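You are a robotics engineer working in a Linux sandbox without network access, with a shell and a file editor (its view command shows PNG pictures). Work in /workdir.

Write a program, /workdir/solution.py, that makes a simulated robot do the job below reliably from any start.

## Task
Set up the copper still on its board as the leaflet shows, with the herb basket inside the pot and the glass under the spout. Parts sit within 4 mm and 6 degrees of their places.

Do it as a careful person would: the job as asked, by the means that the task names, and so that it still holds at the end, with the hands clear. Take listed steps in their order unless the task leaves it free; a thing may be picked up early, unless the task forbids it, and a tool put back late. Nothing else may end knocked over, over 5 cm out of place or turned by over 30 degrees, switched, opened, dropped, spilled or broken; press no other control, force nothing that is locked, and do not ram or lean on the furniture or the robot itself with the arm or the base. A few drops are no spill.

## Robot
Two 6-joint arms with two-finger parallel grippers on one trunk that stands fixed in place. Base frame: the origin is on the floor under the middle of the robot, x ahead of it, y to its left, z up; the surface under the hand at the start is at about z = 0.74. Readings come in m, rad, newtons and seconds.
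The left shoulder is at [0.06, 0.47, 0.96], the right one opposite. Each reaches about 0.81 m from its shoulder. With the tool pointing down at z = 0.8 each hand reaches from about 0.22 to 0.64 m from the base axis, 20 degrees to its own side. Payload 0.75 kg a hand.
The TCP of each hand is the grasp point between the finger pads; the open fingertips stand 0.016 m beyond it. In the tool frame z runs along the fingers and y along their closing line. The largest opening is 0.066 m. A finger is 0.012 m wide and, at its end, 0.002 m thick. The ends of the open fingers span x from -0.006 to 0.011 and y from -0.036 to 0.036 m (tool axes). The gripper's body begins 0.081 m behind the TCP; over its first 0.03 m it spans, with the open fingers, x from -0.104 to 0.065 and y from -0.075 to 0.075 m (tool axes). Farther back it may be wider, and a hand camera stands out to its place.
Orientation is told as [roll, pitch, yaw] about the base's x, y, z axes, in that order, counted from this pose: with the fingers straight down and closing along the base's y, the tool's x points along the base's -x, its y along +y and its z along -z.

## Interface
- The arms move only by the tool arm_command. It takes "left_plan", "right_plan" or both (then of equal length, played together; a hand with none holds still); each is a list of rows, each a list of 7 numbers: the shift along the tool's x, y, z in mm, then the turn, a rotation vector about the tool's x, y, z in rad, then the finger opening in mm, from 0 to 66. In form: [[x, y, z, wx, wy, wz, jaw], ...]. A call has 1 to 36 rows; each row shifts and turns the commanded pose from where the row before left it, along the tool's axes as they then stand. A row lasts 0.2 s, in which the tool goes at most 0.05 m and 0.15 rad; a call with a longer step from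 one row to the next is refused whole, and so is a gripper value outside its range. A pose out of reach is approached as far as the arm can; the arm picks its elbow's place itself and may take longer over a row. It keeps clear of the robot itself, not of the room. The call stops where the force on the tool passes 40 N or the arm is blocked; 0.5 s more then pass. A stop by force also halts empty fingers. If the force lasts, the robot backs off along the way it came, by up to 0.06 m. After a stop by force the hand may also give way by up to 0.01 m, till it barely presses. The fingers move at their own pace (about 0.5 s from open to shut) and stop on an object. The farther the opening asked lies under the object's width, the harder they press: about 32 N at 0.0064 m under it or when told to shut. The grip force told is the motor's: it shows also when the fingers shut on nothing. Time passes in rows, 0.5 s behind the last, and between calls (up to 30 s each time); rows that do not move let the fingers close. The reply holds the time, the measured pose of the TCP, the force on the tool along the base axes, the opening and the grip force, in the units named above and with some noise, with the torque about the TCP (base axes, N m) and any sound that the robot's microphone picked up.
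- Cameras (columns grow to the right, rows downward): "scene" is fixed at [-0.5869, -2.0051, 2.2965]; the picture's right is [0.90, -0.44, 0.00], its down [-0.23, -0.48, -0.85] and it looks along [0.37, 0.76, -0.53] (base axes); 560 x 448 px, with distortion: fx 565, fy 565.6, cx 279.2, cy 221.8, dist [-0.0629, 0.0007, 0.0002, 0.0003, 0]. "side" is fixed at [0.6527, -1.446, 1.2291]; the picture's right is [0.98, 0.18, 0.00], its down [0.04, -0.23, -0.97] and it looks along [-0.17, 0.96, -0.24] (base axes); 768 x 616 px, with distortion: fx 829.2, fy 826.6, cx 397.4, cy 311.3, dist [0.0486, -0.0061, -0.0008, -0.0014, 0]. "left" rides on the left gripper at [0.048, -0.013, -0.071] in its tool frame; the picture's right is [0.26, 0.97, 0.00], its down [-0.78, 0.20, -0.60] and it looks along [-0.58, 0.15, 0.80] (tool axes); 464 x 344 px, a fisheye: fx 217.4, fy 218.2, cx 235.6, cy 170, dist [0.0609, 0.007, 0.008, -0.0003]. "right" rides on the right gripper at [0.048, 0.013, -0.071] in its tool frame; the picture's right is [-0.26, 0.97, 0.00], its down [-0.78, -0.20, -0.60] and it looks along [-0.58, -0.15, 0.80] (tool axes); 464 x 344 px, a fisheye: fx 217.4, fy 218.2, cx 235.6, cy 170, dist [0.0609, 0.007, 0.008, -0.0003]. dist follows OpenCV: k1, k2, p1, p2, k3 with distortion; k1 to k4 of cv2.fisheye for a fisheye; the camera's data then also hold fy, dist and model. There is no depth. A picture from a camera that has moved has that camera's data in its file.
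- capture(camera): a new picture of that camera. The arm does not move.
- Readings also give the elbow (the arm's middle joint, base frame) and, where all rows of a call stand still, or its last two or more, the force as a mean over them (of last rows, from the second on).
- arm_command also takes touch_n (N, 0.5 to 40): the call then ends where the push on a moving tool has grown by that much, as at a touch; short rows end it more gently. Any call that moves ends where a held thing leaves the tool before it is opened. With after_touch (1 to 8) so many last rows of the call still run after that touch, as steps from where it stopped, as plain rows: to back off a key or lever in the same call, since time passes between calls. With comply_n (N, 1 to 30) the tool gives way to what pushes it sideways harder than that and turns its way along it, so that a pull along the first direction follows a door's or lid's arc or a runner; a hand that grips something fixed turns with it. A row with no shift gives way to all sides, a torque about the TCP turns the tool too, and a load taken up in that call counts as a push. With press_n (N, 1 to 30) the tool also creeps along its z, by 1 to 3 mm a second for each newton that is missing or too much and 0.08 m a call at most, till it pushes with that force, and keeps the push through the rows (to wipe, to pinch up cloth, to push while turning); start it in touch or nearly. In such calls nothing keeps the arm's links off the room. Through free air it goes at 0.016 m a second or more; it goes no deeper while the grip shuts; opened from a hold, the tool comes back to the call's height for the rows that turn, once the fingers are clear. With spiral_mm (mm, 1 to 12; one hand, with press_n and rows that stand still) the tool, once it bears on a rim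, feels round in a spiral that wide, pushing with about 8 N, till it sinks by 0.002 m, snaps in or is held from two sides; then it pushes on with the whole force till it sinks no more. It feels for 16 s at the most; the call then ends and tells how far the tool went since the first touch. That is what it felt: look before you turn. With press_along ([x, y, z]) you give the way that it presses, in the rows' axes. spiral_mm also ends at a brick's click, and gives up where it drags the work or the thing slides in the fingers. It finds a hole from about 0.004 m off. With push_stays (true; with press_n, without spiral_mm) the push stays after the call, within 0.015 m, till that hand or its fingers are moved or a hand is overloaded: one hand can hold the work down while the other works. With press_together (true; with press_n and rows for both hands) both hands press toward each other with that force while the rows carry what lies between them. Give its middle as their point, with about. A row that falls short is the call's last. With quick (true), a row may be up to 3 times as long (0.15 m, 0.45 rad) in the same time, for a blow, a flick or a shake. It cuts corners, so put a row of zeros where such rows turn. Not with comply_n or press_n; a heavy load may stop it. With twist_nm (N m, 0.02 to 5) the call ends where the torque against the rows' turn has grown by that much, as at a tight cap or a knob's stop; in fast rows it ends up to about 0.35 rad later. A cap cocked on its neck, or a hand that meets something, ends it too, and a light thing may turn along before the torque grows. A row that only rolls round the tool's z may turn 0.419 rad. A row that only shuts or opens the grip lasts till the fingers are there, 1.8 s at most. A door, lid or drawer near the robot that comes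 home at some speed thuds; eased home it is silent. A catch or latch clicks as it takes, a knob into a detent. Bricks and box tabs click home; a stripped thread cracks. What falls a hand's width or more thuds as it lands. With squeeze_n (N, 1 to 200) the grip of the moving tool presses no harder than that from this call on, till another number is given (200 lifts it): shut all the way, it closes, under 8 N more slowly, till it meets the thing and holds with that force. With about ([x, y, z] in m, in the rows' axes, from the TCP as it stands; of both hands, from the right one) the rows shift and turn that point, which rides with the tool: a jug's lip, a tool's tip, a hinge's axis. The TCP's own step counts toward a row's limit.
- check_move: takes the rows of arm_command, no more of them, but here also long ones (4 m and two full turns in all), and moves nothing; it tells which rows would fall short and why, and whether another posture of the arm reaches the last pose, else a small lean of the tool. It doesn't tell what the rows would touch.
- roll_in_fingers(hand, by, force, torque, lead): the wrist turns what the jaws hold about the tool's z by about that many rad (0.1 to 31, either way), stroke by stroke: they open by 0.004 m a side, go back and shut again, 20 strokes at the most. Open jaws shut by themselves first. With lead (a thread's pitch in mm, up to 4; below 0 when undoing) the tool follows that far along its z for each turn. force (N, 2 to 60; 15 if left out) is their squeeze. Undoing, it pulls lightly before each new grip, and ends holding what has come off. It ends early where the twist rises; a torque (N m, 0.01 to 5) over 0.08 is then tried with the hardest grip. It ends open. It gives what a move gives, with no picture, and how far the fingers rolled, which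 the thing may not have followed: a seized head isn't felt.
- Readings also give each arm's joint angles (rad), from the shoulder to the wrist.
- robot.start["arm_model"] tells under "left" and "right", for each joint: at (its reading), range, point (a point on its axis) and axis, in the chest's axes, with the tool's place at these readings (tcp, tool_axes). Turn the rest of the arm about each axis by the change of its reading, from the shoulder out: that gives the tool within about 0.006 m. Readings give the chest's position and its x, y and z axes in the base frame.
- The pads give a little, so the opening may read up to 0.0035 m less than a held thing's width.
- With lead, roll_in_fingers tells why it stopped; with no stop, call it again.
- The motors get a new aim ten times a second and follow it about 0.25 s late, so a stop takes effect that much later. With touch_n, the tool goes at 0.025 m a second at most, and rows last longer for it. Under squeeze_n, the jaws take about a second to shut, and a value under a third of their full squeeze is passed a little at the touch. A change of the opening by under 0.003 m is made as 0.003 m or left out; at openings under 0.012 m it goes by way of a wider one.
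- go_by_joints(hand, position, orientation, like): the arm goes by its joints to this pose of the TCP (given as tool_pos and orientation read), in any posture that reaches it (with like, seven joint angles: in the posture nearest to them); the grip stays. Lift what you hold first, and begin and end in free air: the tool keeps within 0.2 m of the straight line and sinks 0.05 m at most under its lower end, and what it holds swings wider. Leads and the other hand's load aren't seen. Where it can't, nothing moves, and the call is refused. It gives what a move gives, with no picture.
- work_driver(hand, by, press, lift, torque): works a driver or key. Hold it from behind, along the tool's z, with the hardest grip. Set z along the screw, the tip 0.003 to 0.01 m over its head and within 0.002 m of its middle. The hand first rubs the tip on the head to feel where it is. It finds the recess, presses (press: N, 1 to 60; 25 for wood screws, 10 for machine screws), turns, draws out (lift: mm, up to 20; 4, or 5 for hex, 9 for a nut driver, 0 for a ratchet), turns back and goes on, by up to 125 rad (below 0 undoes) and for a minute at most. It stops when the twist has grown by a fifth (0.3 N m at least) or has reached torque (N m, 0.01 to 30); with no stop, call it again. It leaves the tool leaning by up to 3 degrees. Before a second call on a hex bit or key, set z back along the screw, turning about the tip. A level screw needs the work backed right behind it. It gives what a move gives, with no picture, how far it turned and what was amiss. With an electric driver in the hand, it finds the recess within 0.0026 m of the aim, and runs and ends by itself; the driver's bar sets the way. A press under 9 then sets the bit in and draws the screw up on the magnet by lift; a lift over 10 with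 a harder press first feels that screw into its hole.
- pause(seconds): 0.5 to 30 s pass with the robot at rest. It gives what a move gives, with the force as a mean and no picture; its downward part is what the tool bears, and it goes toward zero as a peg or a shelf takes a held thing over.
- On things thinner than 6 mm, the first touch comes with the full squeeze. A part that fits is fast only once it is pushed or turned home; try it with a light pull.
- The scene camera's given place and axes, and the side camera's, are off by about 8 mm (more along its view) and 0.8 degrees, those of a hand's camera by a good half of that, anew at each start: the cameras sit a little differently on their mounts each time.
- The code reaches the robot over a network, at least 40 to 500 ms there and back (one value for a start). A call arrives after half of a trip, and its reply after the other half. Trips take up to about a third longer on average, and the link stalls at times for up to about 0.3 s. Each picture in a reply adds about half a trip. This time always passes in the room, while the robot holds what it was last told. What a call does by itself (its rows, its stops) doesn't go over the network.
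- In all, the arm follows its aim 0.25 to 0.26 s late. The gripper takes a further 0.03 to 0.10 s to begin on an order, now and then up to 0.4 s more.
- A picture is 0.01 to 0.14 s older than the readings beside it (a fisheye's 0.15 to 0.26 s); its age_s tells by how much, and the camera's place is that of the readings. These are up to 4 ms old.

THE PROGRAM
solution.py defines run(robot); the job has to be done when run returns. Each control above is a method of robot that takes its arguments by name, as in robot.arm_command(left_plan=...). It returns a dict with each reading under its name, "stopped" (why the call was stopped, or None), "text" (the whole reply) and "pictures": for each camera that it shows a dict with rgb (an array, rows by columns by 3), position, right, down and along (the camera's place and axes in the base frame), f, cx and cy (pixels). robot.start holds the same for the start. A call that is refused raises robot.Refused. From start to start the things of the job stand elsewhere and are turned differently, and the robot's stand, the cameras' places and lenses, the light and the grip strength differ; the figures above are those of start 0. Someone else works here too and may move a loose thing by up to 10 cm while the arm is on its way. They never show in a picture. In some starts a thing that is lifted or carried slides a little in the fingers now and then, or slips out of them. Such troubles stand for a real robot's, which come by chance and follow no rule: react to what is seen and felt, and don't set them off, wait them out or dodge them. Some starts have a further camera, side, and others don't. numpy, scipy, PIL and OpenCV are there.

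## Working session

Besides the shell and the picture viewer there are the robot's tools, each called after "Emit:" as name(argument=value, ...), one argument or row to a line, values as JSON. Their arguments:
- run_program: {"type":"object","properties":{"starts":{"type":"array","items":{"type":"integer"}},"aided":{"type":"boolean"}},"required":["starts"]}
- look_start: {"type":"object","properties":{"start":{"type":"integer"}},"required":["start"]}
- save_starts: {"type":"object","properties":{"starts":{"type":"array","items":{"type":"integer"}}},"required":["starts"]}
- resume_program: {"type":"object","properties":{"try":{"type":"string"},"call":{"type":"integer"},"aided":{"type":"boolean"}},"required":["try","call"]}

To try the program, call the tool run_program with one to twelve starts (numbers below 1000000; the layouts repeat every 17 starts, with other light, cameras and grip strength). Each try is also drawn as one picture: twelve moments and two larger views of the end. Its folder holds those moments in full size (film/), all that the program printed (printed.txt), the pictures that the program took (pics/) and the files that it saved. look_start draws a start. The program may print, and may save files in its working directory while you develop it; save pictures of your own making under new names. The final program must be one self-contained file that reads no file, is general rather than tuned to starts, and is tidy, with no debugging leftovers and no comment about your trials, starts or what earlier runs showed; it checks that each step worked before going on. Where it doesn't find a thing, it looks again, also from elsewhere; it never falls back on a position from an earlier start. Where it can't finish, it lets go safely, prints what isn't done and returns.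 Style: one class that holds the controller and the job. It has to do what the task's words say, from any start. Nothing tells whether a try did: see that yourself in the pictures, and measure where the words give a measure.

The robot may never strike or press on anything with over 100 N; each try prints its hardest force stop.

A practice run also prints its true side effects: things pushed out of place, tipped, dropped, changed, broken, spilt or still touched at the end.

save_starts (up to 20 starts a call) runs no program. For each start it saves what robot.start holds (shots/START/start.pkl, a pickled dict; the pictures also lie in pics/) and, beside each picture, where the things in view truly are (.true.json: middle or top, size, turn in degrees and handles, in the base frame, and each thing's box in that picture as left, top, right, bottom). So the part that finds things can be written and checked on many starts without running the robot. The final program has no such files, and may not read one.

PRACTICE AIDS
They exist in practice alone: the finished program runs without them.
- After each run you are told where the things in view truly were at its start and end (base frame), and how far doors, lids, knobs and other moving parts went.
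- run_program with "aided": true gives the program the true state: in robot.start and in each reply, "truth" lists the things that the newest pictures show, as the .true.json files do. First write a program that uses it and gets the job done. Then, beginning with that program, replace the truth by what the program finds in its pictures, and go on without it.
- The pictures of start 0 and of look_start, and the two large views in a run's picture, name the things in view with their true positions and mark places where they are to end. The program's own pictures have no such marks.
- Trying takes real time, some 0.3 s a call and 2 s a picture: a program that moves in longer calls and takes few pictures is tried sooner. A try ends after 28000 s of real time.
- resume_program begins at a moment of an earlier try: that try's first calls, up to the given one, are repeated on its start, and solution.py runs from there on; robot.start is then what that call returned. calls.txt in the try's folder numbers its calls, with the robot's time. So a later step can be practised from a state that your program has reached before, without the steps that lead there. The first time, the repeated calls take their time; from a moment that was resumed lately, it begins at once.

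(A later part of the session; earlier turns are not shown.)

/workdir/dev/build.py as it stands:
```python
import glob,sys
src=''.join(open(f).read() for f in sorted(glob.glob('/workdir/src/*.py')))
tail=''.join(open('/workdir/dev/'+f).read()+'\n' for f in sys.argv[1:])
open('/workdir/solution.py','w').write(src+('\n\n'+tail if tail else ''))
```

Emit:
run_program(
  starts=[226,56,208,225,124,90],
  aided=true,
)

```text
start 226: the program ran to its end; ended at 298 s after 119 calls; force stops 1, the hardest at 40 N; side effects: none; picture: runs/051_start226/film.png
truly, at the start (base frame, m): still board middle [0.546, 0.04, 0.798], turned 176.0 degrees; spirit burner middle [0.332, 0.143, 0.761], turned -32.0 degrees; still trivet middle [0.307, 0.375, 0.773], turned 33.0 degrees; copper still pot middle [0.545, 0.291, 0.792], turned -71.0 degrees; herb basket middle [0.699, 0.274, 0.772], turned -147.0 degrees; onion shaped still head middle [0.647, 0.506, 0.791], turned 121.0 degrees; little green glass middle [0.349, -0.112, 0.767], turned -49.0 degrees; worm cooler middle [0.402, -0.396, 0.788], turned -2.0 degrees; swan neck pipe middle [0.595, -0.296, 0.82], turned -66.0 degrees; dial thermometer middle [0.482, -0.321, 0.761], turned 4.0 degrees; thermometer holder middle [0.465, -0.185, 0.753], turned -90.0 degrees; pipe rest middle [0.597, -0.299, 0.791], turned -66.0 degrees
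truly, at the end (base frame, m): still board middle [0.546, 0.04, 0.798], turned 176.0 degrees; spirit burner middle [0.623, 0.016, 0.779], turned 23.0 degrees; still trivet middle [0.624, 0.015, 0.791], turned 176.0 degrees; copper still pot middle [0.545, 0.291, 0.792], turned -71.0 degrees; herb basket middle [0.699, 0.274, 0.772], turned -147.0 degrees; onion shaped still head middle [0.647, 0.506, 0.791], turned 121.0 degrees; little green glass middle [0.349, -0.112, 0.767], turned -49.0 degrees; worm cooler middle [0.402, -0.396, 0.788], turned -2.0 degrees; swan neck pipe middle [0.595, -0.296, 0.82], turned -66.0 degrees; dial thermometer middle [0.482, -0.321, 0.761], turned 4.0 degrees; leaflet middle [0.85, -0.032, 0.873], turned -84.0 degrees; thermometer holder middle [0.465, -0.185, 0.753], turned -90.0 degrees; pipe rest middle [0.597, -0.299, 0.791], turned -66.0 degrees
home: 2 wall 465

start 56: the program ran to its end; ended at 336 s after 144 calls; force stops 0; side effects: none; picture: runs/051_start56/film.png
truly, at the start (base frame, m): still board middle [0.546, 0.04, 0.798], turned 176.0 degrees; spirit burner middle [0.332, 0.143, 0.761], turned -32.0 degrees; still trivet middle [0.307, 0.375, 0.773], turned 33.0 degrees; copper still pot middle [0.545, 0.291, 0.792], turned -71.0 degrees; herb basket middle [0.699, 0.274, 0.772], turned -147.0 degrees; onion shaped still head middle [0.647, 0.506, 0.791], turned 121.0 degrees; little green glass middle [0.349, -0.112, 0.767], turned -49.0 degrees; worm cooler middle [0.402, -0.396, 0.788], turned -2.0 degrees; swan neck pipe middle [0.595, -0.296, 0.82], turned -66.0 degrees; dial thermometer middle [0.482, -0.321, 0.761], turned 4.0 degrees; thermometer holder middle [0.465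, -0.185, 0.753], turned -90.0 degrees; pipe rest middle [0.597, -0.299, 0.791], turned -66.0 degrees
truly, at the end (base frame, m): still board middle [0.478, 0.097, 0.798], turned 175.0 degrees; spirit burner middle [0.555, 0.073, 0.779], turned 19.0 degrees; still trivet middle [0.554, 0.073, 0.791], turned 175.0 degrees; copper still pot middle [0.545, 0.291, 0.792], turned -71.0 degrees; herb basket middle [0.699, 0.274, 0.772], turned -147.0 degrees; onion shaped still head middle [0.647, 0.506, 0.791], turned 121.0 degrees; little green glass middle [0.349, -0.112, 0.767], turned -49.0 degrees; worm cooler middle [0.402, -0.396, 0.788], turned -2.0 degrees; swan neck pipe middle [0.595, -0.296, 0.82], turned -66.0 degrees; dial thermometer middle [0.482, -0.321, 0.761], turned 4.0 degrees; thermometer holder middle [0.465, -0.185, 0.753], turned -90.0 degrees; pipe rest middle [0.597, -0.299, 0.791], turned -66.0 degrees; leaflet middle [0.85, -0.032, 0.873], turned -84.0 degrees; yard rosemary jar lid middle [0.9, -0.33, 0.832], turned -90.0 degrees; yard rosemary jar middle [0.9, -0.33, 0.787], turned -90.0 degrees
Trouble with the burner: the board seems to have moved
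home: 2 wall 504

start 208: the program ran to its end; ended at 309 s after 143 calls; force stops 0; side effects: none; picture: runs/051_start208/film.png
truly, at the start (base frame, m): still board middle [0.506, -0.005, 0.798], turned 164.0 degrees; spirit burner middle [0.582, 0.182, 0.761], turned 67.0 degrees; still trivet middle [0.539, 0.523, 0.773], turned 113.0 degrees; copper still pot middle [0.418, 0.26, 0.792], turned 13.0 degrees; herb basket middle [0.691, 0.379, 0.772], turned 70.0 degrees; onion shaped still head middle [0.584, 0.295, 0.791], turned -76.0 degrees; little green glass middle [0.29, -0.106, 0.767], turned -141.0 degrees; worm cooler middle [0.466, -0.344, 0.788], turned -91.0 degrees; swan neck pipe middle [0.621, -0.288, 0.82], turned -89.0 degrees; dial thermometer middle [0.499, -0.251, 0.761], turned 179.0 degrees; thermometer holder middle [0.465, -0.185, 0.753], turned -90.0 degrees
truly, at the end (base frame, m): still board middle [0.506, -0.005, 0.798], turned 164.0 degrees; spirit burner middle [0.576, -0.043, 0.779], turned -25.0 degrees; still trivet middle [0.576, -0.044, 0.791], turned 44.0 degrees; copper still pot middle [0.418, 0.26, 0.792], turned 13.0 degrees; herb basket middle [0.691, 0.379, 0.772], turned 70.0 degrees; onion shaped still head middle [0.584, 0.295, 0.791], turned -76.0 degrees; little green glass middle [0.29, -0.106, 0.767], turned -141.0 degrees; worm cooler middle [0.466, -0.344, 0.788], turned -91.0 degrees; swan neck pipe middle [0.621, -0.288, 0.82], turned -89.0 degrees; dial thermometer middle [0.499, -0.251, 0.761], turned 179.0 degrees; pipe rest middle [0.621, -0.292, 0.791], turned -89.0 degrees; thermometer holder middle [0.465, -0.185, 0.753], turned -90.0 degrees; leaflet middle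 [0.817, 0.053, 0.873], turned -91.0 degrees; yard rosemary jar lid middle [0.9, -0.33, 0.832], turned -90.0 degrees; yard rosemary jar middle [0.9, -0.33, 0.787], turned -90.0 degrees
home: 2 wall 501

start 225: the program ran to its end; ended at 263 s after 122 calls; force stops 0; side effects: none; picture: runs/051_start225/film.png
truly, at the start (base frame, m): still board middle [0.506, -0.004, 0.798], turned 164.0 degrees; spirit burner middle [0.582, 0.183, 0.761], turned 67.0 degrees; still trivet middle [0.539, 0.523, 0.773], turned 113.0 degrees; copper still pot middle [0.417, 0.26, 0.792], turned 13.0 degrees; herb basket middle [0.691, 0.379, 0.772], turned 70.0 degrees; onion shaped still head middle [0.583, 0.296, 0.791], turned -76.0 degrees; little green glass middle [0.29, -0.106, 0.767], turned -141.0 degrees; worm cooler middle [0.466, -0.344, 0.788], turned -91.0 degrees; swan neck pipe middle [0.621, -0.287, 0.82], turned -89.0 degrees; dial thermometer middle [0.499, -0.251, 0.761], turned 179.0 degrees; thermometer holder middle [0.465, -0.185, 0.753], turned -90.0 degrees
truly, at the end (base frame, m): still board middle [0.506, -0.005, 0.798], turned 164.0 degrees; spirit burner middle [0.577, -0.043, 0.779], turned -25.0 degrees; still trivet middle [0.576, -0.043, 0.791], turned 45.0 degrees; copper still pot middle [0.417, 0.26, 0.792], turned 13.0 degrees; herb basket middle [0.691, 0.379, 0.772], turned 70.0 degrees; onion shaped still head middle [0.583, 0.296, 0.791], turned -76.0 degrees; little green glass middle [0.29, -0.106, 0.767], turned -141.0 degrees; worm cooler middle [0.466, -0.344, 0.788], turned -91.0 degrees; swan neck pipe middle [0.621, -0.287, 0.82], turned -89.0 degrees; dial thermometer middle [0.499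, -0.251, 0.761], turned 179.0 degrees; leaflet middle [0.817, 0.053, 0.873], turned -91.0 degrees; thermometer holder middle [0.465, -0.185, 0.753], turned -90.0 degrees; pipe rest middle [0.621, -0.292, 0.791], turned -89.0 degrees
home: 2 wall 445

start 124: the program ran to its end; ended at 275 s after 117 calls; force stops 0; side effects: none; picture: runs/051_start124/film.png
truly, at the start (base frame, m): still board middle [0.546, 0.04, 0.798], turned 176.0 degrees; spirit burner middle [0.332, 0.143, 0.761], turned -32.0 degrees; still trivet middle [0.306, 0.375, 0.773], turned 33.0 degrees; copper still pot middle [0.545, 0.291, 0.792], turned -71.0 degrees; herb basket middle [0.699, 0.274, 0.772], turned -146.0 degrees; onion shaped still head middle [0.646, 0.506, 0.791], turned 121.0 degrees; little green glass middle [0.349, -0.111, 0.767], turned -49.0 degrees; worm cooler middle [0.402, -0.396, 0.788], turned -2.0 degrees; swan neck pipe middle [0.595, -0.295, 0.82], turned -66.0 degrees; dial thermometer middle [0.483, -0.321, 0.761], turned 4.0 degrees; thermometer holder middle [0.465, -0.185, 0.753], turned -90.0 degrees; pipe rest middle [0.597, -0.299, 0.791], turned -66.0 degrees
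truly, at the end (base frame, m): still board middle [0.546, 0.04, 0.798], turned 176.0 degrees; spirit burner middle [0.623, 0.016, 0.779], turned 23.0 degrees; still trivet middle [0.623, 0.015, 0.791], turned 176.0 degrees; copper still pot middle [0.545, 0.291, 0.792], turned -71.0 degrees; herb basket middle [0.699, 0.274, 0.772], turned -146.0 degrees; onion shaped still head middle [0.646, 0.506, 0.791], turned 121.0 degrees; little green glass middle [0.349, -0.111, 0.767], turned -49.0 degrees; worm cooler middle [0.402, -0.396, 0.788], turned -2.0 degrees; swan neck pipe middle [0.595, -0.295, 0.82], turned -66.0 degrees; dial thermometer middle [0.483, -0.321, 0.761], turned 4.0 degrees; leaflet middle [0.85, -0.032, 0.873], turned -84.0 degrees; thermometer holder middle [0.465, -0.185, 0.753], turned -90.0 degrees; pipe rest middle [0.597, -0.299, 0.791], turned -66.0 degrees
home: 2 wall 444

start 90: the program ran to its end; ended at 329 s after 130 calls; force stops 0; side effects: none; picture: runs/051_start90/film.png
truly, at the start (base frame, m): still board middle [0.546, 0.04, 0.798], turned 176.0 degrees; spirit burner middle [0.332, 0.143, 0.761], turned -32.0 degrees; still trivet middle [0.306, 0.375, 0.773], turned 33.0 degrees; copper still pot middle [0.545, 0.291, 0.792], turned -71.0 degrees; herb basket middle [0.699, 0.274, 0.772], turned -146.0 degrees; onion shaped still head middle [0.646, 0.506, 0.791], turned 121.0 degrees; little green glass middle [0.349, -0.111, 0.767], turned -49.0 degrees; worm cooler middle [0.402, -0.396, 0.788], turned -2.0 degrees; swan neck pipe middle [0.595, -0.295, 0.82], turned -66.0 degrees; dial thermometer middle [0.483, -0.321, 0.761], turned 4.0 degrees; thermometer holder middle [0.465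, -0.185, 0.753], turned -90.0 degrees; pipe rest middle [0.597, -0.299, 0.791], turned -66.0 degrees
truly, at the end (base frame, m): still board middle [0.547, 0.04, 0.798], turned 176.0 degrees; spirit burner middle [0.624, 0.016, 0.779], turned 23.0 degrees; still trivet middle [0.624, 0.015, 0.791], turned 175.0 degrees; copper still pot middle [0.545, 0.291, 0.792], turned -71.0 degrees; herb basket middle [0.699, 0.274, 0.772], turned -146.0 degrees; onion shaped still head middle [0.646, 0.506, 0.791], turned 121.0 degrees; little green glass middle [0.349, -0.111, 0.767], turned -49.0 degrees; worm cooler middle [0.402, -0.396, 0.788], turned -2.0 degrees; swan neck pipe middle [0.595, -0.295, 0.82], turned -66.0 degrees; dial thermometer middle [0.483, -0.321, 0.761], turned 4.0 degrees; leaflet middle [0.85, -0.032, 0.873], turned -84.0 degrees; thermometer holder middle [0.465, -0.185, 0.753], turned -90.0 degrees; pipe rest middle [0.597, -0.299, 0.791], turned -66.0 degrees
home: 2 wall 486
```

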